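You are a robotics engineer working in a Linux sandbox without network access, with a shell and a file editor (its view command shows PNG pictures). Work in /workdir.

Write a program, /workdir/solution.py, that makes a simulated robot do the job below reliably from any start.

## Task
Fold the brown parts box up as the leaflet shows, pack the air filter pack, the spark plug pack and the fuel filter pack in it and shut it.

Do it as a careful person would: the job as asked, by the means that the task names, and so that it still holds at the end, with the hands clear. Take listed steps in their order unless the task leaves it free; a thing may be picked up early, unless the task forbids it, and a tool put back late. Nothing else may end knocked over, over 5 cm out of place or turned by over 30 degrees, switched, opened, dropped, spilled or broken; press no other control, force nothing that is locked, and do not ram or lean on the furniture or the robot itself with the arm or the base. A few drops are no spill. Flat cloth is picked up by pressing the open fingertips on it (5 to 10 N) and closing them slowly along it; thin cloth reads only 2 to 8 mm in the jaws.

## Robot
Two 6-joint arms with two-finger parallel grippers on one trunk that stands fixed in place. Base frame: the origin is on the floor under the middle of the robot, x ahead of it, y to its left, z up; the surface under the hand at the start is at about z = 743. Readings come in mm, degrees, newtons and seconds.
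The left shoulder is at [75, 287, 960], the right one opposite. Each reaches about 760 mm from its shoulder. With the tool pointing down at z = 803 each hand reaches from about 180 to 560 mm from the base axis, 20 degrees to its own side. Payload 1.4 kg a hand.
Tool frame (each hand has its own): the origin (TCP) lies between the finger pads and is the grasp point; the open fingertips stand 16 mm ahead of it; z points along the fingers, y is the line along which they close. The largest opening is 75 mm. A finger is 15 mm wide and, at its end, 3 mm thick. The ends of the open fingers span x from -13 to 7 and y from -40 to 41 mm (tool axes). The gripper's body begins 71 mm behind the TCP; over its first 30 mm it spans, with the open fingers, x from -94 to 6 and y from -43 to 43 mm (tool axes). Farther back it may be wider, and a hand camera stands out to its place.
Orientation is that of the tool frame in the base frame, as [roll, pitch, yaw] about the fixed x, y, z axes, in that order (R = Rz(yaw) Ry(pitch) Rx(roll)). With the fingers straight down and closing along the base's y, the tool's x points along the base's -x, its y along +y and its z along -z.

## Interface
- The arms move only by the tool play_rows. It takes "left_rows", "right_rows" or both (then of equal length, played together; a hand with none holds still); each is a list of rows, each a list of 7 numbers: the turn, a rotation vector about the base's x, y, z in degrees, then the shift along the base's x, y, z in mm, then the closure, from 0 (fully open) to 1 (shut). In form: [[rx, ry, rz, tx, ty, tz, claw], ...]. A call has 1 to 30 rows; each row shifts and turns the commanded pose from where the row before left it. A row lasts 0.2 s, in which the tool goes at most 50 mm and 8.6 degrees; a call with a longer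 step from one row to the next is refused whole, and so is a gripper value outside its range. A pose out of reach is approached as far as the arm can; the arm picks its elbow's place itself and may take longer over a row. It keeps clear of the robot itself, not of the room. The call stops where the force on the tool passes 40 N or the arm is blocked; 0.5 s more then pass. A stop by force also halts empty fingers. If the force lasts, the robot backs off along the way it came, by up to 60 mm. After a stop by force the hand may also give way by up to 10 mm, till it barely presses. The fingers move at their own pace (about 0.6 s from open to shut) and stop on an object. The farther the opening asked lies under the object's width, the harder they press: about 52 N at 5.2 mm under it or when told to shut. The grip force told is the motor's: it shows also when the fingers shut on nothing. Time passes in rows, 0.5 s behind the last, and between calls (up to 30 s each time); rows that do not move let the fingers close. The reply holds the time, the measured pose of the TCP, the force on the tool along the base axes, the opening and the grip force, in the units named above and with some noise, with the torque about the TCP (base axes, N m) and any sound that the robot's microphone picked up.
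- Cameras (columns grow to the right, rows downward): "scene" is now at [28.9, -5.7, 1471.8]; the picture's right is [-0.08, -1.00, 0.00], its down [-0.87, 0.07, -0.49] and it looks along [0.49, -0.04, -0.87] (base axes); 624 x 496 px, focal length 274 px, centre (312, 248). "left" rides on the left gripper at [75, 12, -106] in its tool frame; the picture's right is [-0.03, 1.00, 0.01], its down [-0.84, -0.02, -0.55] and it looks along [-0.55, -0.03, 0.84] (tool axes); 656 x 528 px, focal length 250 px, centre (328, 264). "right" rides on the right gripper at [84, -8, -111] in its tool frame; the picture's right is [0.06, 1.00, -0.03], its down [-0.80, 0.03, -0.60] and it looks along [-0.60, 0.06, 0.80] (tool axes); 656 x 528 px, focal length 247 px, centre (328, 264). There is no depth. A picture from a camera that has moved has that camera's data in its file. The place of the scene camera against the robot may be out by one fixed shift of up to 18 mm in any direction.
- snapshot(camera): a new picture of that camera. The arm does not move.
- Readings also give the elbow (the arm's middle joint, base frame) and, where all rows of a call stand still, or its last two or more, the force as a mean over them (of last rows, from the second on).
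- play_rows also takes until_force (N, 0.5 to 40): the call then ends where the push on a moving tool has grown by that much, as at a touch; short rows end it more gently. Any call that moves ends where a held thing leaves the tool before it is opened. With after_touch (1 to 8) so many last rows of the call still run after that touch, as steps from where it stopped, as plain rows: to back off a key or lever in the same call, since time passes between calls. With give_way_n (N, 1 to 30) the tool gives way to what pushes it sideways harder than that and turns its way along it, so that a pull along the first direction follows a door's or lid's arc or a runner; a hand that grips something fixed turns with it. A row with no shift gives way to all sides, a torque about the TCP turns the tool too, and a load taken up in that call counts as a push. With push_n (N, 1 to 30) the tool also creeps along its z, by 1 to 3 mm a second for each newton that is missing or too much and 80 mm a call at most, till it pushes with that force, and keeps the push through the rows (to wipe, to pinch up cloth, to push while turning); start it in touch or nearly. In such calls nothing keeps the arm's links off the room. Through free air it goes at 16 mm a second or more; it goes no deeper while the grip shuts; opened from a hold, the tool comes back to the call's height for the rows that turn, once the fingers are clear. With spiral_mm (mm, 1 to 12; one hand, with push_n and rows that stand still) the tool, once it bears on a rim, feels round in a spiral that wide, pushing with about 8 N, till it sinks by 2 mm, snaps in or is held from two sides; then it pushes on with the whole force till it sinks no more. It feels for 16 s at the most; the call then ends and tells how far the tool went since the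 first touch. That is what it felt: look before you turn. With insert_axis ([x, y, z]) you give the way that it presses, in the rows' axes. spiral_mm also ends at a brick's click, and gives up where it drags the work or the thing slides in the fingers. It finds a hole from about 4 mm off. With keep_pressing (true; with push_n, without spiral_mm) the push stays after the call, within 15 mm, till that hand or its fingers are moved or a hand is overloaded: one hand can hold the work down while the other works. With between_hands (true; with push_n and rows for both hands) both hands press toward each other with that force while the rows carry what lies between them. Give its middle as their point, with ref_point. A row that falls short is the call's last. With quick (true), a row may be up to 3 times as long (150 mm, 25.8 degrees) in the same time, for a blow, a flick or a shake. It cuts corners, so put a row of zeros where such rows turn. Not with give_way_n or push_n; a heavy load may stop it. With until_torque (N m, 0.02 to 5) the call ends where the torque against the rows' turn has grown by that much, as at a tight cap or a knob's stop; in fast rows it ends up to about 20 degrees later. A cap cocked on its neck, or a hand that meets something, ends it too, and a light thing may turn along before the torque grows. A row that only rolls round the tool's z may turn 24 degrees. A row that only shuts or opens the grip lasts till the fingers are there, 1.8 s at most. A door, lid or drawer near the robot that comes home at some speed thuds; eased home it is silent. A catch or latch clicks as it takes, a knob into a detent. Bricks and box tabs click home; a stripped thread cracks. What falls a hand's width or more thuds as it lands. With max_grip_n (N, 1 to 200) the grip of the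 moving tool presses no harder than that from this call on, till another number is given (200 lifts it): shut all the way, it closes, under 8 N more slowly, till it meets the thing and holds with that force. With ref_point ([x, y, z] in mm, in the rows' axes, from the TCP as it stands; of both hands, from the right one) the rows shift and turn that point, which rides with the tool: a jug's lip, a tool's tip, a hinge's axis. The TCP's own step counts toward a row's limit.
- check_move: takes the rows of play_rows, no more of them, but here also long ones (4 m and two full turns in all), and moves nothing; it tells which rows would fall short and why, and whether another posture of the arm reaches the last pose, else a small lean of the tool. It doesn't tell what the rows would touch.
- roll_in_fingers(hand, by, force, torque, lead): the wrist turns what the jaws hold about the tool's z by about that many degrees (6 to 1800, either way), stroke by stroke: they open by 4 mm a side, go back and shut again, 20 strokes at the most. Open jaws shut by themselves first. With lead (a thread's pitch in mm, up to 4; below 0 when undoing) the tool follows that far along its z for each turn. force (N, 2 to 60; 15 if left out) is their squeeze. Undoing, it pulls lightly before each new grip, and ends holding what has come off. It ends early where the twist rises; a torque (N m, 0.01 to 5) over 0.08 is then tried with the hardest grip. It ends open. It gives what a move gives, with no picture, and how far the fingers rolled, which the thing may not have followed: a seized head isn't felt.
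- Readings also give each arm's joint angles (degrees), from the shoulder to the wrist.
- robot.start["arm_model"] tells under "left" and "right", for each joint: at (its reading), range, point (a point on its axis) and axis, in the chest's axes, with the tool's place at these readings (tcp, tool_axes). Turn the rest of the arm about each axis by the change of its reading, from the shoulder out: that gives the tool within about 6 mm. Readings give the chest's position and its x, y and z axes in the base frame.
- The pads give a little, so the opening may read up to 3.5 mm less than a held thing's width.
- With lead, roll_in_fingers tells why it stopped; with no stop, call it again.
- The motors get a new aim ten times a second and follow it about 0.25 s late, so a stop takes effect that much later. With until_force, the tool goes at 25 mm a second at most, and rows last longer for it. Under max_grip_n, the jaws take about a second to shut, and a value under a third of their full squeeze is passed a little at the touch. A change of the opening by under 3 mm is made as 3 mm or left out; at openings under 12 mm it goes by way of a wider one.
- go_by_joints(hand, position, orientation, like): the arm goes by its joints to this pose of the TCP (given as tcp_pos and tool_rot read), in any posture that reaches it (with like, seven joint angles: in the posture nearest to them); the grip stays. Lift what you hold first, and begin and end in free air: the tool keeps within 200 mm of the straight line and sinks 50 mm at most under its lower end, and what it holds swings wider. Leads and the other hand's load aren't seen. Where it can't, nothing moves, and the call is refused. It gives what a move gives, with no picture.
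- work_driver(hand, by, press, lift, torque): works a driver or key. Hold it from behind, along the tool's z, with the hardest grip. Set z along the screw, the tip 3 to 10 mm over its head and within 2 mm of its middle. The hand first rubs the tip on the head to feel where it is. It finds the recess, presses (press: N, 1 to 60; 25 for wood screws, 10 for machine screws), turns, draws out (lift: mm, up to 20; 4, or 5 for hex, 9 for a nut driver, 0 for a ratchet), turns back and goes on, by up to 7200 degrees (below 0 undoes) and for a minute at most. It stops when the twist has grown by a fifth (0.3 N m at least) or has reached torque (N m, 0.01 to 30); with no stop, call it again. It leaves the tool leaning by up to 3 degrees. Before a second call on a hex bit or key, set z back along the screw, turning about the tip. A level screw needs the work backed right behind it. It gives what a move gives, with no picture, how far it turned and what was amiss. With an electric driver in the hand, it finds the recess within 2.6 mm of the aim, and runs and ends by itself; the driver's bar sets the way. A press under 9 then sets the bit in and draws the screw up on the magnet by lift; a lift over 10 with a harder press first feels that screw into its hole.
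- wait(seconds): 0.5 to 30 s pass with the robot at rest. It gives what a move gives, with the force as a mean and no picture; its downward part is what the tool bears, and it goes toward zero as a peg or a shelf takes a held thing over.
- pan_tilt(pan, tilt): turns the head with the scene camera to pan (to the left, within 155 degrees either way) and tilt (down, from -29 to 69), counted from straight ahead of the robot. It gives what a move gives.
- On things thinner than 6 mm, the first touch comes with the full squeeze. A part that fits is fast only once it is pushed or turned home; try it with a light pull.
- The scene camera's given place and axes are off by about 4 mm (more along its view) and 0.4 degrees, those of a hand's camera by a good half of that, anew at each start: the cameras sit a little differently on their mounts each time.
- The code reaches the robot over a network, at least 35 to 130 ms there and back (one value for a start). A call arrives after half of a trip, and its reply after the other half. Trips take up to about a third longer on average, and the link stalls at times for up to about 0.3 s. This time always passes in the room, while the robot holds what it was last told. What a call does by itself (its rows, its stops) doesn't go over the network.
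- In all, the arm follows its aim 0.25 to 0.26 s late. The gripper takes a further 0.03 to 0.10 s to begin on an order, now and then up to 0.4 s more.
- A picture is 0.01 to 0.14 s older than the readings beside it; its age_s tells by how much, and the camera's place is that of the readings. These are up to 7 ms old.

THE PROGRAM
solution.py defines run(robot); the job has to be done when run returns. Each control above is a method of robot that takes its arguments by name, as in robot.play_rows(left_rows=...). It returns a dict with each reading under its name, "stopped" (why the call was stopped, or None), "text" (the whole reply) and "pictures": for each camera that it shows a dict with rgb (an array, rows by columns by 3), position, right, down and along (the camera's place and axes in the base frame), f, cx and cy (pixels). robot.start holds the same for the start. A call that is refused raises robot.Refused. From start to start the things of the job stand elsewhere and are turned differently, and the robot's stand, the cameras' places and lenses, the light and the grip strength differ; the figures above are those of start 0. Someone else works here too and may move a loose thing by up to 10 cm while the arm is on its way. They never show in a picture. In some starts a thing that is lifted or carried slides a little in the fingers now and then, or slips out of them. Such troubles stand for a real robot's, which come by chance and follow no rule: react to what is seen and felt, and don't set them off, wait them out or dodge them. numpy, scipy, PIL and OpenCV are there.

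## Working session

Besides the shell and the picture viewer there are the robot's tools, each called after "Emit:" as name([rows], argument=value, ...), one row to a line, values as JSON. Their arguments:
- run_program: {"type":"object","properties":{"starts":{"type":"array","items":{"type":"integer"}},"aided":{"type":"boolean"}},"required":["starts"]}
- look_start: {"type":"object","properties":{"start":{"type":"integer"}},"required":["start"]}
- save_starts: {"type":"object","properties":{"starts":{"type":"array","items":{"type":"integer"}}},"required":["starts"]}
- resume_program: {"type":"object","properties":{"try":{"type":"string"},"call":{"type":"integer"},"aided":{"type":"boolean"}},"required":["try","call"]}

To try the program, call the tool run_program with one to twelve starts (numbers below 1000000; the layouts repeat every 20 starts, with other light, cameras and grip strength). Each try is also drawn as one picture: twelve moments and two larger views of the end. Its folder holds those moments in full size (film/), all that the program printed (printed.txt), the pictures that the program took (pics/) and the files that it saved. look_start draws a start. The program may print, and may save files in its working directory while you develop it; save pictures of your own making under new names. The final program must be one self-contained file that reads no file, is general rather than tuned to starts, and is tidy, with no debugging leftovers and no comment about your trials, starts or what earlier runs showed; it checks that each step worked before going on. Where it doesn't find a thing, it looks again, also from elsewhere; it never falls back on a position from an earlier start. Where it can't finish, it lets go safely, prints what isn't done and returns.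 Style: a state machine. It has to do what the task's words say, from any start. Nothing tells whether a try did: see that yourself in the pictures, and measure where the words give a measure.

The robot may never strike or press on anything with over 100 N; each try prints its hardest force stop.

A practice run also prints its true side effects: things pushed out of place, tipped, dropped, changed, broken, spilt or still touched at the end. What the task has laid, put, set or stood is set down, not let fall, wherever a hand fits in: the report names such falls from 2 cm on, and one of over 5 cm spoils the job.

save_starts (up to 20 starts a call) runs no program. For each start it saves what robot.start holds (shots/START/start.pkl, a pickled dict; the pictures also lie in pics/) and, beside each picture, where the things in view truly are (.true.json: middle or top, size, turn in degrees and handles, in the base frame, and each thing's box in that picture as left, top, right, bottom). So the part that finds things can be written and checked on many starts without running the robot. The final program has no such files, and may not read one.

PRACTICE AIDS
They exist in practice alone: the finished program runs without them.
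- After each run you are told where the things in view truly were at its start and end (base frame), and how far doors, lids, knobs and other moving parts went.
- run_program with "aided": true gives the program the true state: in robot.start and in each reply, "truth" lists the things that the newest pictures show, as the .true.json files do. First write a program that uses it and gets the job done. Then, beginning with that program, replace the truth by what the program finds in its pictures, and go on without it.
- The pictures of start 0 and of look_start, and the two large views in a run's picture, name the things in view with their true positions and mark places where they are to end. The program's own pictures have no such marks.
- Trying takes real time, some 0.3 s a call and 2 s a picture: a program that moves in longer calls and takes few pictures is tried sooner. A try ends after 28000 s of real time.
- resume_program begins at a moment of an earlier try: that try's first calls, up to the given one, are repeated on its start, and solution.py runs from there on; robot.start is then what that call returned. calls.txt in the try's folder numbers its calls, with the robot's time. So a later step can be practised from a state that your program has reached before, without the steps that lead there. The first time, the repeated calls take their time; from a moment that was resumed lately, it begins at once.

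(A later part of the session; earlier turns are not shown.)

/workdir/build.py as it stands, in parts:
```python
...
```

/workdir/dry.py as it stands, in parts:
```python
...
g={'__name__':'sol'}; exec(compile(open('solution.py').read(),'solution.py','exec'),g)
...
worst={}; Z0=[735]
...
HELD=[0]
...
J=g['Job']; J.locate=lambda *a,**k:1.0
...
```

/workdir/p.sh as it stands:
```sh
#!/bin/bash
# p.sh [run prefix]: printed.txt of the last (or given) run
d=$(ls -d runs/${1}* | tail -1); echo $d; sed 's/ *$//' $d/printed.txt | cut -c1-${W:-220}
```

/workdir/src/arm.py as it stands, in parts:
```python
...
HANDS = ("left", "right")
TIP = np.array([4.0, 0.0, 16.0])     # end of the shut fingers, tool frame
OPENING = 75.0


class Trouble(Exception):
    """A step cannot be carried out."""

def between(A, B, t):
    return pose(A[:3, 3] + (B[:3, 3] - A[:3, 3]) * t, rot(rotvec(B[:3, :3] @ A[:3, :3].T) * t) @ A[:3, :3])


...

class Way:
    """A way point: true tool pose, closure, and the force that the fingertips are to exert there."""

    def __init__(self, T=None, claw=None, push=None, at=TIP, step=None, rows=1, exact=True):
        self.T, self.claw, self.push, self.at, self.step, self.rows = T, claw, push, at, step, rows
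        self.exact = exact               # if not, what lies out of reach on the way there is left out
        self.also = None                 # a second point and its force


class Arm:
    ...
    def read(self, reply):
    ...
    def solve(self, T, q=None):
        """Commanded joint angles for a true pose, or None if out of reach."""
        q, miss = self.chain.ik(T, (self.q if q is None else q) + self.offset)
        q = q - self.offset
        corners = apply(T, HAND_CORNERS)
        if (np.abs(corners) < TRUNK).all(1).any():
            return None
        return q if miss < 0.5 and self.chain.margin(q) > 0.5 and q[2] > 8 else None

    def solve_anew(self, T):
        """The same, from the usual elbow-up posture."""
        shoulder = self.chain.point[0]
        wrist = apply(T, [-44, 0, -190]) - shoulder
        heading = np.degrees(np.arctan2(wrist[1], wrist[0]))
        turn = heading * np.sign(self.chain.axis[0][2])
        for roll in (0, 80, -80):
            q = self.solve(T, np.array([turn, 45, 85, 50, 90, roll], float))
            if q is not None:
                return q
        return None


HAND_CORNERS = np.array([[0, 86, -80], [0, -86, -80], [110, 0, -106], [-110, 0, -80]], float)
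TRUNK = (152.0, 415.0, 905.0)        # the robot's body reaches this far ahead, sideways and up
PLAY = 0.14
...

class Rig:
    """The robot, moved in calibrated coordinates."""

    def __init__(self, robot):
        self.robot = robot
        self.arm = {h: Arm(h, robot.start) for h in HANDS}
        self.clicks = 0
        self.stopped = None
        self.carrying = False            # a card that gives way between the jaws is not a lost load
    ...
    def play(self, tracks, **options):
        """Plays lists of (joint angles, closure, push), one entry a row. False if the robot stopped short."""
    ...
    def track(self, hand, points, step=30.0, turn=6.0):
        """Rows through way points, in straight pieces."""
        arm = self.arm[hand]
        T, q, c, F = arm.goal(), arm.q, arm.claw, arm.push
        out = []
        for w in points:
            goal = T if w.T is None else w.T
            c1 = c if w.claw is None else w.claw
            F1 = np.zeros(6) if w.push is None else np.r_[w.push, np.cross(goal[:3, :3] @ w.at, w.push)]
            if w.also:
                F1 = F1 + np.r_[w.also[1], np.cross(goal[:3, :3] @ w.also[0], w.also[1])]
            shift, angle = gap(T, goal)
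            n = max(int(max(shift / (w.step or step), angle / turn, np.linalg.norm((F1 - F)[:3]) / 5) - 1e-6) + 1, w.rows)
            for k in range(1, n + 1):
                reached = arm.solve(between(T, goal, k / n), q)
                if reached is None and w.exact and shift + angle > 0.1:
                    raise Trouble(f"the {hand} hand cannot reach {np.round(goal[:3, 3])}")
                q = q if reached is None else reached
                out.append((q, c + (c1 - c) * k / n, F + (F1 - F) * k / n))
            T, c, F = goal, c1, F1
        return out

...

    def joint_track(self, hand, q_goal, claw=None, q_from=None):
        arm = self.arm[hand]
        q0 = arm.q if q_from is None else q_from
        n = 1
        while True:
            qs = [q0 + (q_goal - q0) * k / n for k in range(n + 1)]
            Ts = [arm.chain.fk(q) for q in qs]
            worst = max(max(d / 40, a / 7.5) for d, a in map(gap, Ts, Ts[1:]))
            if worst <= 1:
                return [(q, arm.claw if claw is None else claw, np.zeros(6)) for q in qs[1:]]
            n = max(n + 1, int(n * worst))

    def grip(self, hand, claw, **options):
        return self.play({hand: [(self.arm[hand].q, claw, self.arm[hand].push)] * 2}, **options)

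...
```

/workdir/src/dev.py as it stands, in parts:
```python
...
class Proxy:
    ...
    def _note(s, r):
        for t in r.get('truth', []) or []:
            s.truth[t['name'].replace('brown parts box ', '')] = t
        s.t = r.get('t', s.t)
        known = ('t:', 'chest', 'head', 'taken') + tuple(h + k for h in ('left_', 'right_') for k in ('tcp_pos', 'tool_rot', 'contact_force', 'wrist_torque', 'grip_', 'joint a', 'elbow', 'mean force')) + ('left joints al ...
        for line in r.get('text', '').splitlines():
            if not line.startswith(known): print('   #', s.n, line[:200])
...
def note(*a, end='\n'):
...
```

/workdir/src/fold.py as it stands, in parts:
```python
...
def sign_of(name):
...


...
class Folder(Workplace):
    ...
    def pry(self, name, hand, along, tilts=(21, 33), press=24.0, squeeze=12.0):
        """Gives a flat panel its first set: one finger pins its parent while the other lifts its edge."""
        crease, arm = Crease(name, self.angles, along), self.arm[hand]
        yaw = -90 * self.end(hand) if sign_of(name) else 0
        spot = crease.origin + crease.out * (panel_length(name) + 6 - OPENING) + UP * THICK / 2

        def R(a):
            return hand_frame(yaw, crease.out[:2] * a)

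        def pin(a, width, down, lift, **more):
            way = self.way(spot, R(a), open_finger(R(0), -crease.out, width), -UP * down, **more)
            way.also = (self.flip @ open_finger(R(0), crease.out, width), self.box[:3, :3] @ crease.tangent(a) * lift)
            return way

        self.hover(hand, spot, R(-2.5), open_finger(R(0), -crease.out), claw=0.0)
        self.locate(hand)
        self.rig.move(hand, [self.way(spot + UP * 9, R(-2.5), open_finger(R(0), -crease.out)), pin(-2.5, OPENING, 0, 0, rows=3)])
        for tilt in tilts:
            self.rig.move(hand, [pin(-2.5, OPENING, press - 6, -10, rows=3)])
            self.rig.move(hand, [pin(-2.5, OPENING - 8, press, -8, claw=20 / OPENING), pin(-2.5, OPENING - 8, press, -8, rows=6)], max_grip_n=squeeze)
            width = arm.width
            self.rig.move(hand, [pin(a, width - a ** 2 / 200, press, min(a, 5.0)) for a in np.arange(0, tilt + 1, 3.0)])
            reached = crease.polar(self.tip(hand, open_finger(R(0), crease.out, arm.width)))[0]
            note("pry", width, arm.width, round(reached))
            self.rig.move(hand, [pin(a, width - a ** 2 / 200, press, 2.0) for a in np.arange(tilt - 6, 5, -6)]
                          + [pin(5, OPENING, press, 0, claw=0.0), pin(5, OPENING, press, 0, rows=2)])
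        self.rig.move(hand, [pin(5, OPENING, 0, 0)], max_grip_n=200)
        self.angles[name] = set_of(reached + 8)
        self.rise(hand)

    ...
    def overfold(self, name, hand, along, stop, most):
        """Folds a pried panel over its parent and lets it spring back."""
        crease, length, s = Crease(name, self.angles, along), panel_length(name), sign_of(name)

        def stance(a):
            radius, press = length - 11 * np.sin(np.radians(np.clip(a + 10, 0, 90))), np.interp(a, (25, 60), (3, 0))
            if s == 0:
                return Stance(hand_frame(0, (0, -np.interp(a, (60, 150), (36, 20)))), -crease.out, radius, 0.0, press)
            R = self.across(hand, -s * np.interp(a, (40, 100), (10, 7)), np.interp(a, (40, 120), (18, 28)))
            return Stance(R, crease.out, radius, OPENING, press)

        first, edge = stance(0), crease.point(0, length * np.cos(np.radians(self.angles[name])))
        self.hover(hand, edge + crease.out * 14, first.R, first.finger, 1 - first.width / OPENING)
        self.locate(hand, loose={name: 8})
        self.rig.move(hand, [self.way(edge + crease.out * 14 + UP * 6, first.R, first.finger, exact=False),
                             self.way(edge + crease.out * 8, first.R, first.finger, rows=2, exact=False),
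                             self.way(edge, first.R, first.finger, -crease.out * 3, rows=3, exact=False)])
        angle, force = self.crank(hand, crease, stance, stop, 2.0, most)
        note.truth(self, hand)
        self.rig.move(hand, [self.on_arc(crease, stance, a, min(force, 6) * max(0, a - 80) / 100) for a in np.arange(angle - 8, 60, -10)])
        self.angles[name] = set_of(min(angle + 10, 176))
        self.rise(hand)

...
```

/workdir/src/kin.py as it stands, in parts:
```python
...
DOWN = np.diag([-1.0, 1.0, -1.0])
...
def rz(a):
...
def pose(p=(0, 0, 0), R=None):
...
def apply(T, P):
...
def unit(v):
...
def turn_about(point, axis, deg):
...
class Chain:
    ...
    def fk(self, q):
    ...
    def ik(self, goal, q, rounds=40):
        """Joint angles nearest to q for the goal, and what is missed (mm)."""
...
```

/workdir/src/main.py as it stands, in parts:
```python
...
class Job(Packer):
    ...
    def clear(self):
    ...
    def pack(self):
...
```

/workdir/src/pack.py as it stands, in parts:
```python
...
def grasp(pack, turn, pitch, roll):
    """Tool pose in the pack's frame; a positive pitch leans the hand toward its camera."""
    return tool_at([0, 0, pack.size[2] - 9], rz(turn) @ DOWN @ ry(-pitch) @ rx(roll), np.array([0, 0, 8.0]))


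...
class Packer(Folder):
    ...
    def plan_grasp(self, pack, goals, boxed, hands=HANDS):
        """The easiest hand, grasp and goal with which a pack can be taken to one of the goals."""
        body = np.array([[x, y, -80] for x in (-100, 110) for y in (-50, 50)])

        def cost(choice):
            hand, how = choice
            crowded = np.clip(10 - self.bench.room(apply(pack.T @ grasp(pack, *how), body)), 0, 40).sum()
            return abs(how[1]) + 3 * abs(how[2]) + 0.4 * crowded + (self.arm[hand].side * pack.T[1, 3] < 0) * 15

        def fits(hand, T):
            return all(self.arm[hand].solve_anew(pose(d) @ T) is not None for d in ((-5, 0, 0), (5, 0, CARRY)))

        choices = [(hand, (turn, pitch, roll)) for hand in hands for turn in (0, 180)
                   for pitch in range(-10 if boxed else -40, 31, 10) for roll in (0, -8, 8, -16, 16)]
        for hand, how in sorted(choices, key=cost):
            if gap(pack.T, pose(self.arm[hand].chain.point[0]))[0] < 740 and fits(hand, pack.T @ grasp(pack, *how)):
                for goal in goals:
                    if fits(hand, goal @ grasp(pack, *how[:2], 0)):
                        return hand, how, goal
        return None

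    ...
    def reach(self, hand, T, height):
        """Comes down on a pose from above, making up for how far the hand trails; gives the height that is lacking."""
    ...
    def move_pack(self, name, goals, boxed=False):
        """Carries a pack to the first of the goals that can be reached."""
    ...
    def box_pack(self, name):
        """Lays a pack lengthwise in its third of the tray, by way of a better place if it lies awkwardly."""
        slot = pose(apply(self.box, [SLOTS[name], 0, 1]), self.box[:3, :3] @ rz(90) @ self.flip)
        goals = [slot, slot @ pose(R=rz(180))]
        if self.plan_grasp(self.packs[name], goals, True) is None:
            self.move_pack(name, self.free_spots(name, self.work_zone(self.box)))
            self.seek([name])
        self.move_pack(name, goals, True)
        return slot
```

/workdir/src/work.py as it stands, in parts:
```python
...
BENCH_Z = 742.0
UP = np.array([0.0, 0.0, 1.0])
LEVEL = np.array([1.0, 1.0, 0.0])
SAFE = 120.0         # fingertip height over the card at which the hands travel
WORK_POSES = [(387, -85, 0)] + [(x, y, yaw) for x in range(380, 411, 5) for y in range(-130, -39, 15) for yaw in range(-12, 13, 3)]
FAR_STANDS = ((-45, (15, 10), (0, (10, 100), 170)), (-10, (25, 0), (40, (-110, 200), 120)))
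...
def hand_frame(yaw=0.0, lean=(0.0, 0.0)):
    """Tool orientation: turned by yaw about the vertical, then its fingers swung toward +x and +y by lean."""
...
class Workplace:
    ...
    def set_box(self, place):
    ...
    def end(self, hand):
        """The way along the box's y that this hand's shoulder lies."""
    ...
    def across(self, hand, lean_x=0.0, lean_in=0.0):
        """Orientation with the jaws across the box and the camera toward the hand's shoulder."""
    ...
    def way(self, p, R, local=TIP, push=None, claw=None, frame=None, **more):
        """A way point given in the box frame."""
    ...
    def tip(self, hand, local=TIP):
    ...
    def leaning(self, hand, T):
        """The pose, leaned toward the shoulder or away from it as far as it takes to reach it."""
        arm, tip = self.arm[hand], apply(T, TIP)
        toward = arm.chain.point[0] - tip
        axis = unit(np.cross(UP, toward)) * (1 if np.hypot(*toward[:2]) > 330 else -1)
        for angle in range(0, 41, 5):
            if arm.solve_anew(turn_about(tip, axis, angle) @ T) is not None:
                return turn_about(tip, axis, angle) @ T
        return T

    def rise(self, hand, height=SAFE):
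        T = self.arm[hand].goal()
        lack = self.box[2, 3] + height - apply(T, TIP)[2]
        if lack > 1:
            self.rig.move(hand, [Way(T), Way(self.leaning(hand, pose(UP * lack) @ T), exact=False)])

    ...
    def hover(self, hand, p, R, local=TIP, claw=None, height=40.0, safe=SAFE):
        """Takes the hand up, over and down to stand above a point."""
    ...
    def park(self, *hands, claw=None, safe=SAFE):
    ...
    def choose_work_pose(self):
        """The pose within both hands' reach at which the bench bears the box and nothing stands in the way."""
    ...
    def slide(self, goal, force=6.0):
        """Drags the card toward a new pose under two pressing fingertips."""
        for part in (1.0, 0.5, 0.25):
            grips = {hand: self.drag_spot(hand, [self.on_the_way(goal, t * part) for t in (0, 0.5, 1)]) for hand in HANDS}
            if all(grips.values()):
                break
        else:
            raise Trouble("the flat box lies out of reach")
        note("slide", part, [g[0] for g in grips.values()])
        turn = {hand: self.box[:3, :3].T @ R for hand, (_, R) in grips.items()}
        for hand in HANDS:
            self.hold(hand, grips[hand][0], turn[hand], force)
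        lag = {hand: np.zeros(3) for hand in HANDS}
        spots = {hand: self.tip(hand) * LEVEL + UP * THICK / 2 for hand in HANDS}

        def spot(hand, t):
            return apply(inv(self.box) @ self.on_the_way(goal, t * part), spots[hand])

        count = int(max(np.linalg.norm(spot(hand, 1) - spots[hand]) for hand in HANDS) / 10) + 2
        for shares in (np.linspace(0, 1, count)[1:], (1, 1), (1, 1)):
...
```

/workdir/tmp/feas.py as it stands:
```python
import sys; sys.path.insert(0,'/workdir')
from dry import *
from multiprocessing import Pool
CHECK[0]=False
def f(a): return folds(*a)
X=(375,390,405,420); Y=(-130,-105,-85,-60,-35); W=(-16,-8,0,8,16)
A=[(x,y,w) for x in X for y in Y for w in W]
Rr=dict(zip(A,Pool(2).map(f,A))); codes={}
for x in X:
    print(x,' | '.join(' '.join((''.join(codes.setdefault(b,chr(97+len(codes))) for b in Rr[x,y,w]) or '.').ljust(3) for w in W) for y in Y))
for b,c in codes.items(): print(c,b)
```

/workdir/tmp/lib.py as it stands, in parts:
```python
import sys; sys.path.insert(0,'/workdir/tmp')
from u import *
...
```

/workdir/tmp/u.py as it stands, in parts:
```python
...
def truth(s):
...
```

```bash
cd /workdir && python3 - <<'EOF'
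s=open('src/arm.py').read()
s=s.replace('''    def solve_anew(self, T):''','''    def leans(self, T, local, most):
        """The pose, and then the same leaned more and more about a point of the tool, the way that eases the reach."""
        point = apply(T, local)
        toward = (self.chain.point[0] - point) * LEVEL
        axis = unit(np.cross(UP, toward)) if np.linalg.norm(toward) > 370 else np.array([0.0, 1.0, 0.0])
        return (turn_about(point, axis, angle) @ T for angle in np.arange(0, most + 1, 2.0))

    def solve_anew(self, T):''')
s=s.replace('''                reached = arm.solve(between(T, goal, k / n), q)
''','''                reached = first(arm.solve(P, q) for P in arm.leans(between(T, goal, k / n), w.at, 8 if w.exact else 20))
''')
s=s.replace('''OPENING = 75.0
''','''OPENING = 75.0
UP = np.array([0.0, 0.0, 1.0])
LEVEL = np.array([1.0, 1.0, 0.0])
''').replace('''def between(A, B, t):''','''def first(results):
    return next((r for r in results if r is not None), None)


def between(A, B, t):''')
open('src/arm.py','w').write(s)
s=open('src/work.py').read()
s=s.replace('''UP = np.array([0.0, 0.0, 1.0])
LEVEL = np.array([1.0, 1.0, 0.0])
''','')
a=s.index('        """The pose, leaned toward'); b=s.index('    def rise(')
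s=s[:a]+'''        """The pose, leaned as far as it takes to reach it."""
        arm = self.arm[hand]
        return next((P for P in arm.leans(T, TIP, 40) if arm.solve_anew(P) is not None), T)

'''+s[b:]
open('src/work.py','w').write(s)
s=open('src/fold.py').read()
s=s.replace('first = ','outset = ').replace('first.','outset.').replace('first, edge','outset, edge')
s=s.replace('''        def R(a):
            return hand_frame(yaw, crease.out[:2] * a)
''','''        def R(a):
            return hand_frame(0, crease.out[:2] * a) @ DOWN @ upright
''').replace('''        yaw = -90 * self.end(hand) if sign_of(name) else 0
''','').replace('''        self.hover(hand, spot, R(-2.5), open''','''        for lean in (0, 6, 12, 18):
            upright = self.across(hand, 0, lean) if sign_of(name) else hand_frame(0, (lean, 0))
            if arm.solve_anew(pose([6, 0, 0]) @ pin(-2.5, OPENING, 0, 0).T) is not None:
                break
        self.hover(hand, spot, R(-2.5), open''')
open('src/fold.py','w').write(s)
EOF
python3 build.py; sed -i 's/X=(375,390,405,420)/X=(360,375,390,405,420)/' tmp/feas.py;  time OMP_NUM_THREADS=1 python3 tmp/feas.py
```

```text
360 .   .   .   ab  acb | .   .   .   ab  ab  | .   .   .   ab  ab  | .   .   .   b   ab  | .   .   .   b   ab 
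375 d   .   .   .   cb  | e   .   .   .   b   | .   .   .   .   b   | .   .   .   .   b   | .   .   .   .   b  
390 e   .   .   .   b   | d   .   .   .   b   | e   .   .   .   b   | .   .   .   .   b   | .   .   .   .   b  
405 cd  .   .   .   e   | ce  .   .   .   e   | e   .   .   .   e   | e   .   .   .   e   | d   .   .   .   e  
420 cbfg h   .   .   .   | cbi .   .   .   .   | cd  .   .   .   j   | d   .   .   .   .   | e   .   .   k   k  
a sides:1587>fold_side:1199>overfold:1188>crank:1162
b wings:1631>pry:1138
c ears:1596>fold_ear:1221>crank:1162
d wings:1631>pry:1140
e wings:1633>fold_lid_panel:1316>overfold:1188>crank:1162
f back:1638>raise_back:1331
g shut:1643>swing_lid:1355
h ears:1596>fold_ear:1226
i back:1638>raise_back:1335
j sides:1586>fold_side:1199>overfold:1188>crank:1162
k sides:1584>pry:1140
real	1m52.092s
user	3m40.572s
sys	0m0.085s
```

```bash
cd /workdir && sed -i 's/for yaw in range(-12, 13, 3)/for yaw in range(-9, 10, 3)/' src/work.py && python3 build.py && cat > tmp/drypack.py <<'EOF'
import sys,time; sys.path[:0]=['/workdir','/workdir/tmp']
from dry import *
import u
from multiprocessing import Pool
B=g['Bench']; Pk=g['Pack']
def f(s):
    T=u.truth(s); T.update(u.truth(s+20)); b=T['brown parts box']; z=736.4; log=[]; t0=time.time()
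    j=J(R()); j.set_box([*b['centre'][:2],z,b['yaw']]); j.park('left','right')
    j.bench=B.__new__(B); j.bench.depths=j.bench.rooms=np.full((300,500),100.)
    W={n:Pk([*T[n]['centre'][:2],T[n]['yaw'],*T[n]['size']],z) for n in g['PACKS']}
    def seek(names): j.park('left','right'); j.packs.update(W)
    j.seek=seek; j.sight=lambda h,n,near:W[n]; seek(0); j.goal=j.choose_work_pose()
    pg=j.plan_grasp; last=[]
    def plan(*a): r=pg(*a); last[:]=[r]; return r
    j.plan_grasp=plan; mp=j.move_pack
    def move(n,goals,boxed=False):
        HELD[0]=W[n].size[1]; mp(n,goals,boxed); h,how,W[n].T=last[0]; log.append('%s %s%s>%s'%(n[:2],h[0],str(how).replace(' ',''),'box' if boxed else W[n].T[:2,3].round().astype(int)))
    j.move_pack=move
    try:
        while j.clear()=='clear': pass
        ds=j.drag_spot
        def d2(*a): r=ds(*a); log.append(str(r and r[0])); return r
        j.drag_spot=d2; j.slide(j.goal); j.park('left','right'); j.box=j.goal
        while j.pack()=='pack': pass
    except g['Trouble'] as e: log.append('!! '+str(e))
    bad=sorted((d,k,w.split('<')[:3]) for (w,k),d in worst.items())[:1]; worst.clear()
    return s,round(time.time()-t0),'; '.join(log),bad and (round(bad[0][0]),*bad[0][1:]) or ''
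for r in Pool(2).imap(f,[int(a) for a in sys.argv[1:]] or range(20)): print(*r)
EOF
OMP_NUM_THREADS=1 python3 tmp/drypack.py 2>&1 | cut -c1-260
```

```text
0 1 fu r(0,0,-8)>[ 395 -375]; (0, 220); (0, -50); ai l(0,10,0)>box; sp r(0,0,0)>box; fu r(0,0,0)>box 
1 4 !! the air filter pack lies out of reach 
2 2 sp r(0,0,0)>[ 395 -375]; !! the fuel filter pack lies out of reach 
3 1 ai r(0,0,0)>[ 395 -375]; fu r(0,0,0)>[ 380 -450]; (0, 220); (0, -50); ai r(0,0,0)>box; sp l(0,0,16)>box; fu r(0,0,0)>box (-4, ('left', 'cam', 'plate'), ['move_pack:1495', 'box_pack:1540', 'pack:1623'])
4 2 (0, 220); (0, -50); ai r(0,0,0)>box; sp r(0,0,-16)>box; fu l(0,20,0)>box 
5 1 sp r(0,0,0)>[ 395 -375]; fu r(0,0,0)>[ 380 -435]; (0, 220); (0, -50); ai l(0,10,0)>box; sp r(0,0,0)>box; fu r(0,0,0)>box 
6 4 ai r(0,20,0)>[ 395 -375]; sp r(0,-20,-8)>[ 395 -450]; (60, 220); (0, -50); ai r(0,0,0)>box; sp r(0,0,0)>box; !! the fuel filter pack lies out of reach 
7 2 ai l(180,0,0)>[395 390]; sp r(0,-20,0)>[ 380 -390]; fu r(0,0,0)>[ 380 -450]; (0, 220); (0, -50); ai l(0,10,0)>box; sp r(0,0,0)>box; fu r(0,0,0)>box (1, ('right', 'cam', 'plate'), ['move_pack:1495', 'clear:1568'])
8 3 !! the air filter pack lies out of reach 
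9 1 ai r(0,0,0)>[ 395 -405]; fu r(0,0,0)>[ 395 -495]; (0, 220); (-60, -110); ai r(0,0,0)>box; sp l(180,20,0)>box; fu r(0,0,0)>box 
10 1 ai l(0,0,0)>[395 375]; sp r(0,-20,0)>[ 380 -390]; (-60, 220); (0, -50); ai l(0,10,0)>box; sp r(0,0,0)>box; fu r(0,0,0)>box (2, ('right', 'cam', 'plate'), ['move_pack:1495', 'clear:1568'])
11 1 ai r(0,0,0)>[ 395 -375]; sp r(0,0,0)>[ 380 -450]; (0, 220); (0, -50); ai r(0,0,0)>box; sp r(0,0,0)>box; fu l(180,20,0)>box 
12 4 ai r(0,0,0)>[ 380 -375]; !! the spark plug pack lies out of reach 
13 1 sp l(180,0,0)>[395 375]; (0, 220); (0, -50); ai r(0,0,0)>box; sp l(0,0,0)>box; fu r(180,0,0)>box 
14 1 sp r(0,0,0)>[ 425 -375]; (0, 220); (0, -50); ai r(0,0,0)>box; sp r(0,0,0)>box; fu l(0,20,0)>box 
15 2 ai r(0,0,0)>[ 395 -375]; sp l(0,0,0)>[395 390]; fu r(0,0,0)>[ 380 -465]; (0, -50); (0, 220); ai r(0,10,0)>box; sp l(0,0,0)>box; fu r(0,20,0)>box 
16 1 ai r(0,0,0)>[ 395 -375]; fu r(0,20,0)>[ 410 -465]; (0, 220); (0, -50); ai r(0,0,0)>box; sp l(0,0,0)>box; fu r(0,0,0)>box 
17 2 ai r(0,0,0)>[ 395 -375]; !! the spark plug pack lies out of reach 
18 2 ai r(0,0,0)>[ 395 -375]; sp l(0,-30,0)>[365 375]; fu r(0,0,0)>[ 380 -450]; (0, -50); (0, 220); ai r(0,10,0)>box; sp l(0,0,0)>box; fu r(0,20,0)>box 
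19 1 ai l(0,0,0)>[395 375]; sp r(0,0,0)>[ 395 -375]; (-60, 220); (0, -50); ai l(0,10,0)>box; sp r(0,0,0)>box; fu r(0,0,0)>box 
```

```bash
cd /workdir && python3 - <<'EOF'
s=open('src/pack.py').read()
s=s.replace('''                for goal in goals:
''','''                for goal in (T @ pose(R=rz(turn)) for T in goals for turn in (0, 180)):
''').replace('''        goals = [slot, slot @ pose(R=rz(180))]
''','').replace("self.plan_grasp(self.packs[name], goals, True)","self.plan_grasp(self.packs[name], [slot], True)").replace("self.move_pack(name, goals, True)","self.move_pack(name, [slot], True)")
s=s.replace("pack.size[2] - 9]","pack.size[2] - 9 + abs(roll) / 5]")
open('src/pack.py','w').write(s)
s=open('src/arm.py').read()
s=s.replace("[110, 0, -106], ","[110, 0, -106], [100, 30, -135], [100, -30, -135], ").replace("415.0, 905.0","410.0, 922.0")
open('src/arm.py','w').write(s)
EOF
python3 build.py; OMP_NUM_THREADS=1 python3 tmp/drypack.py 1 2 3 6 7 8 10 12 13 17 2>&1 | cut -c1-260; python3 dry.py 380 -85 0
```

```text
1 1 ai r(180,0,0)>[ 350 -375]; (0, 220); (0, -50); ai r(180,0,0)>box; sp r(0,0,0)>box; fu l(180,20,0)>box 
2 1 sp r(0,0,0)>[ 395 -375]; fu r(180,-20,0)>[ 380 -435]; (60, 220); (0, -50); ai l(180,10,0)>box; sp r(0,0,0)>box; fu r(180,0,0)>box (0, ('right', 'cam', 'plate'), ['move_pack:1495', 'clear:1567'])
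3 1 ai r(0,0,0)>[ 395 -375]; fu r(0,0,0)>[ 380 -450]; (0, 220); (0, -50); ai r(0,0,0)>box; sp l(0,0,16)>box; fu r(0,0,0)>box (-4, ('left', 'cam', 'plate'), ['move_pack:1495', 'box_pack:1539', 'pack:1622'])
6 2 ai r(0,20,0)>[ 395 -375]; sp r(180,0,0)>[ 395 -450]; (60, 220); (0, -50); ai r(0,0,0)>box; sp r(180,0,0)>box; fu l(180,-10,0)>[380 375]; fu l(180,20,0)>box (1, ('left', 'cam', 'plate'), ['move_pack:1495', 'box_pack:1537', 'pack:1622'])
7 1 ai l(180,0,0)>[395 390]; sp r(0,-20,0)>[ 380 -390]; fu r(0,0,0)>[ 380 -450]; (0, 220); (0, -50); ai l(180,10,0)>box; sp r(0,0,0)>box; fu r(0,0,0)>box (1, ('right', 'cam', 'plate'), ['move_pack:1495', 'clear:1567'])
8 1 ai l(180,0,0)>[395 375]; sp r(0,0,0)>[ 440 -315]; (0, -50); (0, 220); ai l(180,0,0)>box; sp r(0,0,0)>box; fu r(0,20,0)>box 
10 1 ai l(0,0,0)>[395 375]; sp r(0,-20,0)>[ 380 -390]; (-60, 220); (0, -50); ai l(0,10,0)>box; sp r(0,0,0)>box; fu r(0,0,0)>box (2, ('right', 'cam', 'plate'), ['move_pack:1495', 'clear:1567'])
12 1 ai r(0,0,0)>[ 380 -375]; sp r(180,0,0)>[ 395 -450]; (0, 220); (0, -50); ai r(0,0,0)>box; sp r(180,0,0)>box; fu l(0,20,0)>box 
13 1 sp l(180,0,0)>[395 375]; (0, 220); (0, -50); ai r(0,0,0)>box; sp l(180,0,0)>box; fu r(180,0,0)>box 
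17 2 ai r(0,0,0)>[ 395 -375]; sp r(180,10,0)>[ 410 -450]; fu l(180,-10,0)>[395 375]; (0, 220); (-60, -50); ai r(0,0,0)>box; sp r(180,0,0)>box; fu l(180,20,0)>box 
[]
latch_front:1268<front:1607 left body right body 4; right body left body 5;
latch_front:1270<front:1607 right body left body 6; left body right body 8;
```

```bash
cd /workdir && python3 - <<'EOF'
s=open('src/arm.py').read()
a=s.index('    def joint_track('); b=s.index('    def grip(')
s=s[:a]+'''    def joint_track(self, hand, q_goal, claw=None):
        """Rows that turn the joints evenly, bowed out as far as it takes to pass the robot's body."""
        arm = self.arm[hand]
        middle = (arm.q + q_goal) / 2

        def curve(n):
            return [arm.q + (q_goal - arm.q) * t + 4 * t * (1 - t) * bow for t in np.linspace(0, 1, n + 1)]

        for out in range(0, 81, 20):
            bow = arm.chain.ik(pose([out, 0, out / 2]) @ arm.chain.fk(middle), middle)[0] - middle
            if not any(near_trunk(arm.chain.fk(q + arm.offset)) for q in curve(14)[1:-1]):
                break
        n = 1
        while True:
            Ts = [arm.chain.fk(q) for q in curve(n)]
            worst = max(max(d / 40, a / 7.5) for d, a in map(gap, Ts, Ts[1:]))
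            if worst <= 1:
                return [(q, arm.claw if claw is None else claw, np.zeros(6)) for q in curve(n)[1:]]
            n = max(n + 1, int(n * worst))

'''+s[b:]
s=s.replace('''        corners = apply(T, HAND_CORNERS)
        if (np.abs(corners) < TRUNK).all(1).any():
            return None
''','').replace("and q[2] > 8 else None","and q[2] > 8 and not near_trunk(T) else None")
a=s.index('HAND_CORNERS ='); b=s.index('class Rig')
consts=s[a:b].rstrip()+'\n'; s=s[:a]+s[b:]
s=s.replace('LEVEL = np.array([1.0, 1.0, 0.0])\n','LEVEL = np.array([1.0, 1.0, 0.0])\n'+consts)
s=s.replace('''class Way:''','''def near_trunk(T):
    return (np.abs(apply(T, HAND_CORNERS)) < TRUNK).all(1).any()


class Way:''')
open('src/arm.py','w').write(s)
EOF
python3 build.py; OMP_NUM_THREADS=1 python3 tmp/drypack.py 2 3 6 7 2>&1 | grep -o "(-\?[0-9]*, ('.*\|!!.*\|Error.*"
```

```text
(0, ('right', 'cam', 'plate'), ['move_pack:1502', 'clear:1574'])
(-4, ('left', 'cam', 'plate'), ['move_pack:1502', 'box_pack:1546', 'pack:1629'])
(1, ('left', 'cam', 'plate'), ['move_pack:1502', 'box_pack:1544', 'pack:1629'])
(1, ('right', 'cam', 'plate'), ['move_pack:1502', 'clear:1574'])
```

Emit:
run_program(starts=[21,8], aided=true)

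```text
start 21: the program ran to its end; ended at 234 s after 144 calls; force stops 0; side effects: none; picture: runs/051_start21/film.png
truly, at the start (base frame, mm): brown parts box middle [324.0, -102.0, 734.0], turned 2.0 degrees; air filter pack middle [324.0, -352.0, 743.0], turned 176.0 degrees; brown parts box inside top [324.0, -101.0, 735.0], turned 2.0 degrees; spark plug pack middle [484.0, -377.0, 745.0], turned -32.0 degrees; fuel filter pack middle [420.0, 357.0, 744.0], turned -130.0 degrees; brown parts box back wall middle [321.0, 6.0, 734.0], turned to -0.0 degrees (shut 90.0, open 0.0); brown parts box lid middle [318.0, 109.0, 734.0], turned to 0.0 degrees (shut 90.0, open 0.0); brown parts box left back ear middle [198.0, 2.0, 734.0], turned to 0.0 degrees (shut 90.0, open 0.0); brown parts box left lid wing middle [205.0, 109.0, 734.0], turned to 0.0 degrees (shut 90.0, open 0.0); brown parts box inner wall middle [328.0, -270.0, 734.0], turned to -0.0 degrees (shut 90.0, open 0.0); brown parts box wall top middle [328.0, -241.0, 734.0], turned to -0.0 degrees (shut 90.0, open 0.0); brown parts box lid flap middle [315.0, 207.0, 734.0], turned to 0.0 degrees (shut 90.0, open 0.0); brown parts box front wall middle [327.0, -211.0, 734.0], turned to -0.0 degrees (shut 90.0, open 0.0); brown parts box right lid wing middle [430.0, 115.0, 734.0], turned to 0.0 degrees (shut 90.0, open 0.0); brown parts box right back ear middle [444.0, 8.0, 734.0], turned to 0.0 degrees (shut 90.0, open 0.0); brown parts box left side middle [201.0, -106.0, 734.0], turned to 0.0 degrees (shut 90.0, open 0.0)
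truly, at the end (base frame, mm): brown parts box middle [369.0, -93.0, 734.0], turned 1.0 degrees; air filter pack middle [351.0, -380.0, 743.0], turned 180.0 degrees; brown parts box inside top [369.0, -91.0, 735.0], turned 1.0 degrees; spark plug pack middle [484.0, -377.0, 745.0], turned -32.0 degrees; fuel filter pack middle [420.0, 357.0, 744.0], turned -130.0 degrees; brown parts box lid middle [365.0, 119.0, 734.0], turned to 0.0 degrees (shut 90.0, open 0.0); brown parts box front wall middle [371.0, -201.0, 734.0], turned to 0.0 degrees (shut 90.0, open 0.0); brown parts box lid flap middle [364.0, 217.0, 734.0], turned to 0.0 degrees (shut 90.0, open 0.0); brown parts box wall top middle [372.0, -231.0, 734.0], turned to -0.0 degrees (shut 90.0, open 0.0); brown parts box left lid wing middle [253.0, 120.0, 734.0], turned to 0.1 degrees (shut 90.0, open 0.0); brown parts box right lid wing middle [478.0, 124.0, 734.0], turned to 0.0 degrees (shut 90.0, open 0.0); brown parts box inner wall middle [372.0, -260.0, 734.0], turned to -0.0 degrees (shut 90.0, open 0.0); brown parts box left side middle [246.0, -95.0, 734.0], turned to 0.0 degrees (shut 90.0, open 0.0); brown parts box back wall middle [367.0, 16.0, 734.0], turned to -0.0 degrees (shut 90.0, open 0.0); brown parts box left front ear middle [248.0, -202.0, 734.0], turned to 0.0 degrees (shut 90.0, open 0.0); brown parts box right side middle [492.0, -91.0, 734.0], turned to 0.0 degrees (shut 90.0, open 0.0)
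truly, parts that move: brown parts box back wall turns from 90 (shut) to 0 (open) degrees: -0 at the start, -0 to -0 on the way, -0 at the end; brown parts box lid turns from 90 (shut) to 0 (open) degrees: 0 at the start, 0 to 0 on the way, 0 at the end; brown parts box left back ear turns from 90 (shut) to 0 (open) degrees: 0 at the start, 0 to 0 on the way, 0 at the end; brown parts box left lid wing turns from 90 (shut) to 0 (open) degrees: 0 at the start, 0 to 0.1 on the way, 0.1 at the end; brown parts box inner wall turns from 90 (shut) to 0 (open) degrees: -0 at the start, -0 to -0 on the way, -0 at the end; brown parts box wall top turns from 90 (shut) to 0 (open) degrees: -0 at the start, -0 to -0 on the way, -0 at the end; brown parts box lid flap turns from 90 (shut) to 0 (open) degrees: 0 at the start, 0 to 0 on the way, 0 at the end; brown parts box front wall turns from 90 (shut) to 0 (open) degrees: -0 at the start, -0 to -0 on the way, 0 at the end

start 8: the program ran to its end; ended at 266 s after 163 calls; force stops 0; side effects: none; picture: runs/051_start8/film.png
truly, at the start (base frame, mm): brown parts box middle [339.0, 13.0, 736.0], turned 162.0 degrees; air filter pack middle [488.0, 267.0, 745.0], turned -165.0 degrees; brown parts box inside top [338.0, 11.0, 737.0], turned 162.0 degrees; spark plug pack middle [465.0, -252.0, 747.0], turned 88.0 degrees; fuel filter pack middle [428.0, -394.0, 747.0], turned -31.0 degrees; brown parts box right side middle [222.0, 51.0, 736.0], turned to 0.0 degrees (shut 90.0, open 0.0); brown parts box right front ear middle [256.0, 154.0, 736.0], turned to -0.0 degrees (shut 90.0, open 0.0); brown parts box right back ear middle [188.0, -51.0, 736.0], turned to 0.0 degrees (shut 90.0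, open 0.0); brown parts box lid middle [272.0, -188.0, 736.0], turned to 0.0 degrees (shut 90.0, open 0.0); brown parts box left lid wing middle [378.0, -226.0, 736.0], turned to 0.0 degrees (shut 90.0, open 0.0); brown parts box front wall middle [373.0, 116.0, 736.0], turned to -0.0 degrees (shut 90.0, open 0.0); brown parts box back wall middle [305.0, -90.0, 736.0], turned to -0.0 degrees (shut 90.0, open 0.0); brown parts box lid flap middle [242.0, -281.0, 736.0], turned to 0.0 degrees (shut 90.0, open 0.0); brown parts box wall top middle [382.0, 144.0, 736.0], turned to -0.0 degrees (shut 90.0, open 0.0); brown parts box inner wall middle [391.0, 172.0, 736.0], turned to -0.0 degrees (shut 90.0, open 0.0); brown parts box left back ear middle [422.0, -128.0, 736.0], turned to 0.0 degrees (shut 90.0, open 0.0)
truly, at the end (base frame, mm): brown parts box middle [373.0, 67.0, 736.0], turned 172.0 degrees; air filter pack middle [345.0, 372.0, 745.0], turned -180.0 degrees; brown parts box inside top [373.0, 65.0, 738.0], turned 172.0 degrees; spark plug pack middle [348.0, -390.0, 747.0], turned 60.0 degrees; fuel filter pack middle [428.0, -394.0, 747.0], turned -31.0 degrees; brown parts box lid middle [345.0, -142.0, 736.0], turned to 0.0 degrees (shut 90.0, open 0.0); brown parts box front wall middle [387.0, 174.0, 736.0], turned to 0.0 degrees (shut 90.0, open 0.0); brown parts box wall top middle [391.0, 204.0, 736.0], turned to 0.0 degrees (shut 90.0, open 0.0); brown parts box lid flap middle [332.0, -240.0, 736.0], turned to 0.0 degrees (shut 90.0, open 0.0); brown parts box inner wall middle [395.0, 233.0, 736.0], turned to 0.0 degrees (shut 90.0, open 0.0); brown parts box left lid wing middle [456.0, -160.0, 736.0], turned to 0.1 degrees (shut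 90.0, open 0.0); brown parts box back wall middle [358.0, -40.0, 736.0], turned to -0.0 degrees (shut 90.0, open 0.0); brown parts box right lid wing middle [233.0, -131.0, 736.0], turned to 0.1 degrees (shut 90.0, open 0.0); brown parts box right front ear middle [265.0, 190.0, 736.0], turned to 0.0 degrees (shut 90.0, open 0.0); brown parts box right side middle [251.0, 83.0, 736.0], turned to 0.0 degrees (shut 90.0, open 0.0); brown parts box left front ear middle [509.0, 157.0, 736.0], turned to 0.0 degrees (shut 90.0, open 0.0)
truly, parts that move: brown parts box right side turns from 90 (shut) to 0 (open) degrees: 0 at the start, 0 to 0 on the way, 0 at the end; brown parts box right front ear turns from 90 (shut) to 0 (open) degrees: -0 at the start, -0 to -0 on the way, 0 at the end; brown parts box right back ear turns from 90 (shut) to 0 (open) degrees: 0 at the start, 0 to 0 on the way, 0 at the end; brown parts box lid turns from 90 (shut) to 0 (open) degrees: 0 at the start, 0 to 0 on the way, 0 at the end; brown parts box left lid wing turns from 90 (shut) to 0 (open) degrees: 0 at the start, 0 to 0.1 on the way, 0.1 at the end; brown parts box front wall turns from 90 (shut) to 0 (open) degrees: -0 at the start, -0 to -0 on the way, 0 at the end; brown parts box back wall turns from 90 (shut) to 0 (open) degrees: -0 at the start, -0 to -0 on the way, -0 at the end; brown parts box lid flap turns from 90 (shut) to 0 (open) degrees: 0 at the start, 0 to 0 on the way, 0 at the end
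```

```bash
cd /workdir; W=150 ./p.sh 051_start21 | grep -v '^$' | head -62
```

```text
runs/051_start21
==  survey call 0 t 0.0
  blank [ 320. -102.  742.    2.] 0.7250842
  survey scene 0.76
  survey left 0.99
  survey left 0.96
  calibrate left 2 [ 0.3  0.3  0.2  4.1  2.8 -3.2] [-1.7  0.2  1.5  0.1 -0.1  0.1] [312.7 -97.4 736.2   2. ]
  survey right 0.99
  survey right 0.95
  calibrate right 2 [ 0.9 -0.6  0.3 -0.3 -0.2  0. ] [-1.1 -1.6  1.1 -0.  -0.1 -0.1] [319.9 -96.7 736.6   2.3]
  seek air filter pack [ 322.7 -346.2] [95.5 56.6 22. ] 0.9 4
  seek spark plug pack [ 483.9 -370.4] [86.  25.9 24. ] 0.8 4
  seek fuel filter pack [408.8 363.9] [65.1 31.8 24.4] 1.9 5
  goal [387. -85.] 0.0
T end n23 324 -102 734 2 0 d [-4.  5.  3.]
T   air f [324.0, -352.0, 743.0] 176.0 0 [96.0, 57.0, 21.0]
T   spark [484.0, -377.0, 745.0] -32.0 0 [93.0, 28.0, 25.0]
T   fuel  [420.0, 357.0, 744.0] -130.0 0 [63.0, 31.0, 23.0]
==  clear call 23 t 31.3
  sight air filter pack [ 323.3 -347. ] [1.1 0.2] [92.2 55.8 21.8] 0.8
  pick right (180, 0, 0)
  width 55.8 55.80127113677005
  lack 0.2 55.8
  seek air filter pack [ 349.6 -373.9] [95.4 56.6 21.9] 0.8 3
  seek spark plug pack [ 483.9 -370.4] [86.  25.9 24. ] 0.8 4
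  seek fuel filter pack [408.7 363.9] [65.1 31.8 24.4] 1.9 5
T end n43 324 -102 734 2 0 d [-4.  5.  3.]
T   air f [351.0, -380.0, 743.0] 180.0 0 [96.0, 57.0, 21.0]
==  clear call 43 t 56.9
T end n44 324 -102 734 2 0 d [-4.  5.  3.]
==  place call 44 t 56.9
  blank [323.  -96.  736.6   2. ] 0.72949773
  survey scene 0.75
  locate scene 0.76 291 [-3.3 -0.5  0.2] {}
  off 70 2
  slide 1.0 [(0, 220), (0, -50)]
  hold left [ 2.6 -1.6  2. ] [ 1.6 -1.1  7.7]
  hold right [-3.9 -3.4 -3.5] [ 0.3 -0.9  3.6]
T end n59 351 -96 734 1 0 d [-31.  -1.   3.]
==  place call 59 t 83.0
  blank [347.  -90.  736.6   2. ] 0.9703067
  survey scene 1.0
  locate scene 1.0 288 [-0.   0.3 -0.4] {}
  off 41 2
  slide 1.0 [(0, 220), (0, -50)]
  hold left [ 1.7 -1.2  1.6] [-0.4 -0.5  6. ]
  hold right [-2.8 -2.  -3.6] [-1.5  0.   3.4]
T end n76 361 -94 734 1 0 d [-14.   4.   3.]
==  place call 76 t 113.2
  blank [356.  -87.  736.6   2. ] 0.9678174
  survey scene 1.0
  locate scene 1.0 287 [ 0.2 -0.6 -0.6] {}
  off 32 1
  slide 1.0 [(0, 220), (0, -50)]
  hold left [ 1.6 -0.7  1.7] [ 2.1 -0.5  7.6]
  hold right [-3.2 -2.  -3.3] [2.  0.5 2.6]
T end n93 364 -93 734 1 0 d [-8.  5.  3.]
==  place call 93 t 143.5
  blank [362.  -87.  736.6   2. ] 0.9656345
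  survey scene 1.0
  locate scene 1.0 289 [-2.2  0.1 -0.5] {}
  off 28 1
```

```bash
cd /workdir && sed -n '55,57p' runs/051_start21/calls.txt | cut -c1-200; grep -h "slide lag" runs/0*/printed.txt | cut -c1-150;  W=150 ./p.sh 051_start8 | grep -E 'off|hold|T end|#' | tail -26 | head -14
```

```text
55 78.2 s play_rows
56 79.3 s play_rows
57 81.1 s play_rows
   slide lag [30.3 10.4  0. ] [35.8 -1.1  0. ] [-3.4 -1.7  6.7] [ 1.1 -3.9  3.6]
   slide lag [35.5 11.3  0. ] [37.7 -6.4  0. ] [-2.2  1.1  7. ] [-1.7 -3.9  4.6]
T end n62 339 13 736 162 0 d [8. 1. 1.]
T end n63 339 13 736 162 0 d [8. 1. 1.]
  off 83 18
  hold left [-1.7 -2.4 -2.1] [0.6 0.3 3.2]
  hold right [-1.9  0.3 -1.6] [-0.1  0.9  2.3]
T end n78 360 40 736 167 0 d [-13. -26.   1.]
  off 47 13
  hold left [-1.2 -2.9 -2.5] [1.  0.5 5.6]
  hold right [-0.5  2.5 -1.4] [1.  0.7 2.4]
T end n95 367 53 736 169 0 d [  1. -11.   1.]
  off 32 10
  hold left [-2.4 -2.3 -2.4] [ 1.  -0.7  2.7]
  hold right [-0.9  2.3 -1.6] [-0.9 -1.   5.3]
T end n112 370 59 736 170 0 d [ 6. -4.  1.]
```

```bash
cd /workdir && python3 - <<'EOF'
s=open('src/work.py').read()
s=s.replace("[(387, -85, 0)]","[(390, -85, 0)]")
a=s.index("        count = int(max(np.linalg.norm(spot(hand, 1)"); b=s.index("        for hand in HANDS:\n            p, R = self.tip(hand) * LEVEL")
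s=s[:a]+'''        travel = {hand: spot(hand, 1) - spots[hand] for hand in HANDS}
        count = int(max(map(np.linalg.norm, travel.values())) / 10) + 2
        for shares in [np.linspace(0, 1, count)[1:]] + [(1, 1)] * 4:
            self.rig.play({hand: self.rig.track(hand, [self.way(spot(hand, t) + lag[hand], turn[hand], push=-UP * force, step=10, exact=False)
                                                       for t in shares]) for hand in HANDS})
            for hand in HANDS:
                flex = travel[hand] * DRAG_FLEX / max(np.linalg.norm(travel[hand]), 8.0)
                lag[hand] = np.clip(lag[hand] + 0.8 * (spot(hand, 1) + flex - self.tip(hand)) * LEVEL, -55, 55)
        note("slid", *travel.values(), *lag.values(), *[spot(h, 1) - self.tip(h) for h in HANDS], *[self.arm[h].force for h in HANDS])
'''+s[b:]
s=s.replace("WORK_POSES =","DRAG_FLEX = 8.0      # how far a dragged fingertip trails its readings\nWORK_POSES =",1)
open('src/work.py','w').write(s)
EOF
python3 build.py from=051_start21:place:44
```

```text
resume 051_start21 44
```

Emit:
resume_program(try="051_start21", call=44, aided=true)

```text
start 21: the program ran to its end; ended at 206 s after 87 calls; force stops 0; side effects: kit box is still touched; picture: runs/052_start21/film.png
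truly, at the start (base frame, mm): brown parts box middle [324.0, -102.0, 734.0], turned 2.0 degrees; air filter pack middle [324.0, -352.0, 743.0], turned 176.0 degrees; brown parts box inside top [324.0, -101.0, 735.0], turned 2.0 degrees; spark plug pack middle [484.0, -377.0, 745.0], turned -32.0 degrees; fuel filter pack middle [420.0, 357.0, 744.0], turned -130.0 degrees; brown parts box back wall middle [321.0, 6.0, 734.0], turned to -0.0 degrees (shut 90.0, open 0.0); brown parts box lid middle [318.0, 109.0, 734.0], turned to 0.0 degrees (shut 90.0, open 0.0); brown parts box left back ear middle [198.0, 2.0, 734.0], turned to 0.0 degrees (shut 90.0, open 0.0); brown parts box left lid wing middle [205.0, 109.0, 734.0], turned to 0.0 degrees (shut 90.0, open 0.0); brown parts box inner wall middle [328.0, -270.0, 734.0], turned to -0.0 degrees (shut 90.0, open 0.0); brown parts box wall top middle [328.0, -241.0, 734.0], turned to -0.0 degrees (shut 90.0, open 0.0); brown parts box lid flap middle [315.0, 207.0, 734.0], turned to 0.0 degrees (shut 90.0, open 0.0); brown parts box front wall middle [327.0, -211.0, 734.0], turned to -0.0 degrees (shut 90.0, open 0.0); brown parts box right lid wing middle [430.0, 115.0, 734.0], turned to 0.0 degrees (shut 90.0, open 0.0); brown parts box right back ear middle [444.0, 8.0, 734.0], turned to 0.0 degrees (shut 90.0, open 0.0); brown parts box left side middle [201.0, -106.0, 734.0], turned to 0.0 degrees (shut 90.0, open 0.0)
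truly, at the end (base frame, mm): brown parts box middle [386.0, -90.0, 734.0], turned 1.0 degrees; air filter pack middle [351.0, -380.0, 743.0], turned 180.0 degrees; brown parts box inside top [386.0, -88.0, 735.0], turned 1.0 degrees; spark plug pack middle [484.0, -377.0, 745.0], turned -32.0 degrees; brown parts box back wall middle [385.0, 19.0, 734.0], turned to 0.0 degrees (shut 90.0, open 0.0); brown parts box left side middle [265.0, -91.0, 744.0], turned to 22.0 degrees (shut 90.0, open 0.0); brown parts box left back ear middle [264.0, 16.0, 744.0], turned to 0.0 degrees (shut 90.0, open 0.0); brown parts box front wall middle [388.0, -198.0, 734.0], turned to 0.1 degrees (shut 90.0, open 0.0); brown parts box lid middle [384.0, 122.0, 734.0], turned to -0.0 degrees (shut 90.0, open 0.0); brown parts box left front ear middle [267.0, -199.0, 744.0], turned to 0.0 degrees (shut 90.0, open 0.0); brown parts box right side middle [508.0, -88.0, 743.0], turned to 20.2 degrees (shut 90.0, open 0.0); brown parts box right back ear middle [506.0, 20.0, 743.0], turned to 0.0 degrees (shut 90.0, open 0.0); brown parts box left lid wing middle [271.0, 123.0, 734.0], turned to 0.1 degrees (shut 90.0, open 0.0); brown parts box wall top middle [388.0, -228.0, 734.0], turned to -0.0 degrees (shut 90.0, open 0.0); brown parts box inner wall middle [389.0, -257.0, 734.0], turned to -0.0 degrees (shut 90.0, open 0.0); brown parts box right front ear middle [509.0, -196.0, 743.0], turned to 0.0 degrees (shut 90.0, open 0.0)
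truly, parts that move: brown parts box back wall turns from 90 (shut) to 0 (open) degrees: -0 at the start, -0 to -0 on the way, 0 at the end; brown parts box lid turns from 90 (shut) to 0 (open) degrees: 0 at the start, 0 to 0 on the way, -0 at the end; brown parts box left back ear turns from 90 (shut) to 0 (open) degrees: 0 at the start, 0 to 0 on the way, 0 at the end; brown parts box left lid wing turns from 90 (shut) to 0 (open) degrees: 0 at the start, 0 to 0.1 on the way, 0.1 at the end; brown parts box inner wall turns from 90 (shut) to 0 (open) degrees: -0 at the start, -0 to -0 on the way, -0 at the end; brown parts box wall top turns from 90 (shut) to 0 (open) degrees: -0 at the start, -0 to -0 on the way, -0 at the end; brown parts box lid flap turns from 90 (shut) to 0 (open) degrees: 0 at the start, 0 to 0 on the way, 0 at the end; brown parts box front wall turns from 90 (shut) to 0 (open) degrees: -0 at the start, -0 to 0.1 on the way, 0.1 at the end
```

```bash
cd /workdir && W=170 ./p.sh | grep -v '^$' | grep -v -E 'survey|File|\^|^    ' | tail -32
```

```text
runs/052_start21
==  place call 44 t 57.4
  blank [323.  -96.  736.6   2. ] 0.72907394
  locate scene 0.75 291 [-3.3 -0.5  0.2] {}
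  off 70 2
  slide 1.0 [(0, 220), (0, -50)]
  hold left [ 2.4 -0.2  2.1] [ 0.2 -0.3  6.2]
  hold right [-3.8 -3.1 -3.1] [0.9 0.1 1.3]
  slid [76.2  8.8  0. ] [65.6  9.2  0. ] [ 55.  -14.7   0. ] [44.8  6.9  0. ] [-6.  -6.7  2.4] [-11.4  -1.5   3.4] [-5.7  0.8 12.1] [-4.1 -1.1  7.8]
T end n61 387 -91 734 1 0 d [-67.  -6.   3.]
T   air f [351.0, -380.0, 743.0] 180.0 0 [96.0, 57.0, 21.0]
T   spark [484.0, -377.0, 745.0] -32.0 0 [93.0, 28.0, 25.0]
T   fuel  [420.0, 357.0, 744.0] -130.0 0 [63.0, 31.0, 23.0]
==  place call 61 t 86.6
  blank [383.  -84.  736.6   2. ] 0.96778035
  locate scene 1.0 286 [-0.4 -0.3 -0.6] {}
  off 5 1
  calibrate left 4 [ 0.3  1.4 -2.3  6.4  2.8 -3. ] [-1.9 -0.8  1.2 -0.2 -0.   0.2] [378.5 -88.6 741.6   1.2]
  calibrate right 4 [ 1.2 -0.8  0.5 -0.8  0.4  0.1] [-1.  -1.4  0.6  0.  -0.2 -0. ] [385.  -83.9 736.4   1.7]
T end n95 387 -91 734 1 0 d [-2.  7.  2.]
==  sides call 95 t 141.3
  locate right 0.9 109 [ 0.2 -1.5 -0.2] {}
  pry 66.7 57.4 28
  pry 64.0 55.1 43
T pry:side+ n111 385 -91 734 1 0 d [0. 6. 2.] side+=20
  locate right 0.98 103 [-1.2  0.2 -0.1] {}
  pry 69.0 57.1 30
  pry 65.0 55.8 43
T pry:side- n127 386 -90 734 1 0 d [-2.  5.  2.] side-=22
  hold left [-12.7   4.7 -14.1] [-0.5 -1.3 23.7]
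Traceback (most recent call last):
<run_path>.Trouble: the holding finger does not rest on the card
```

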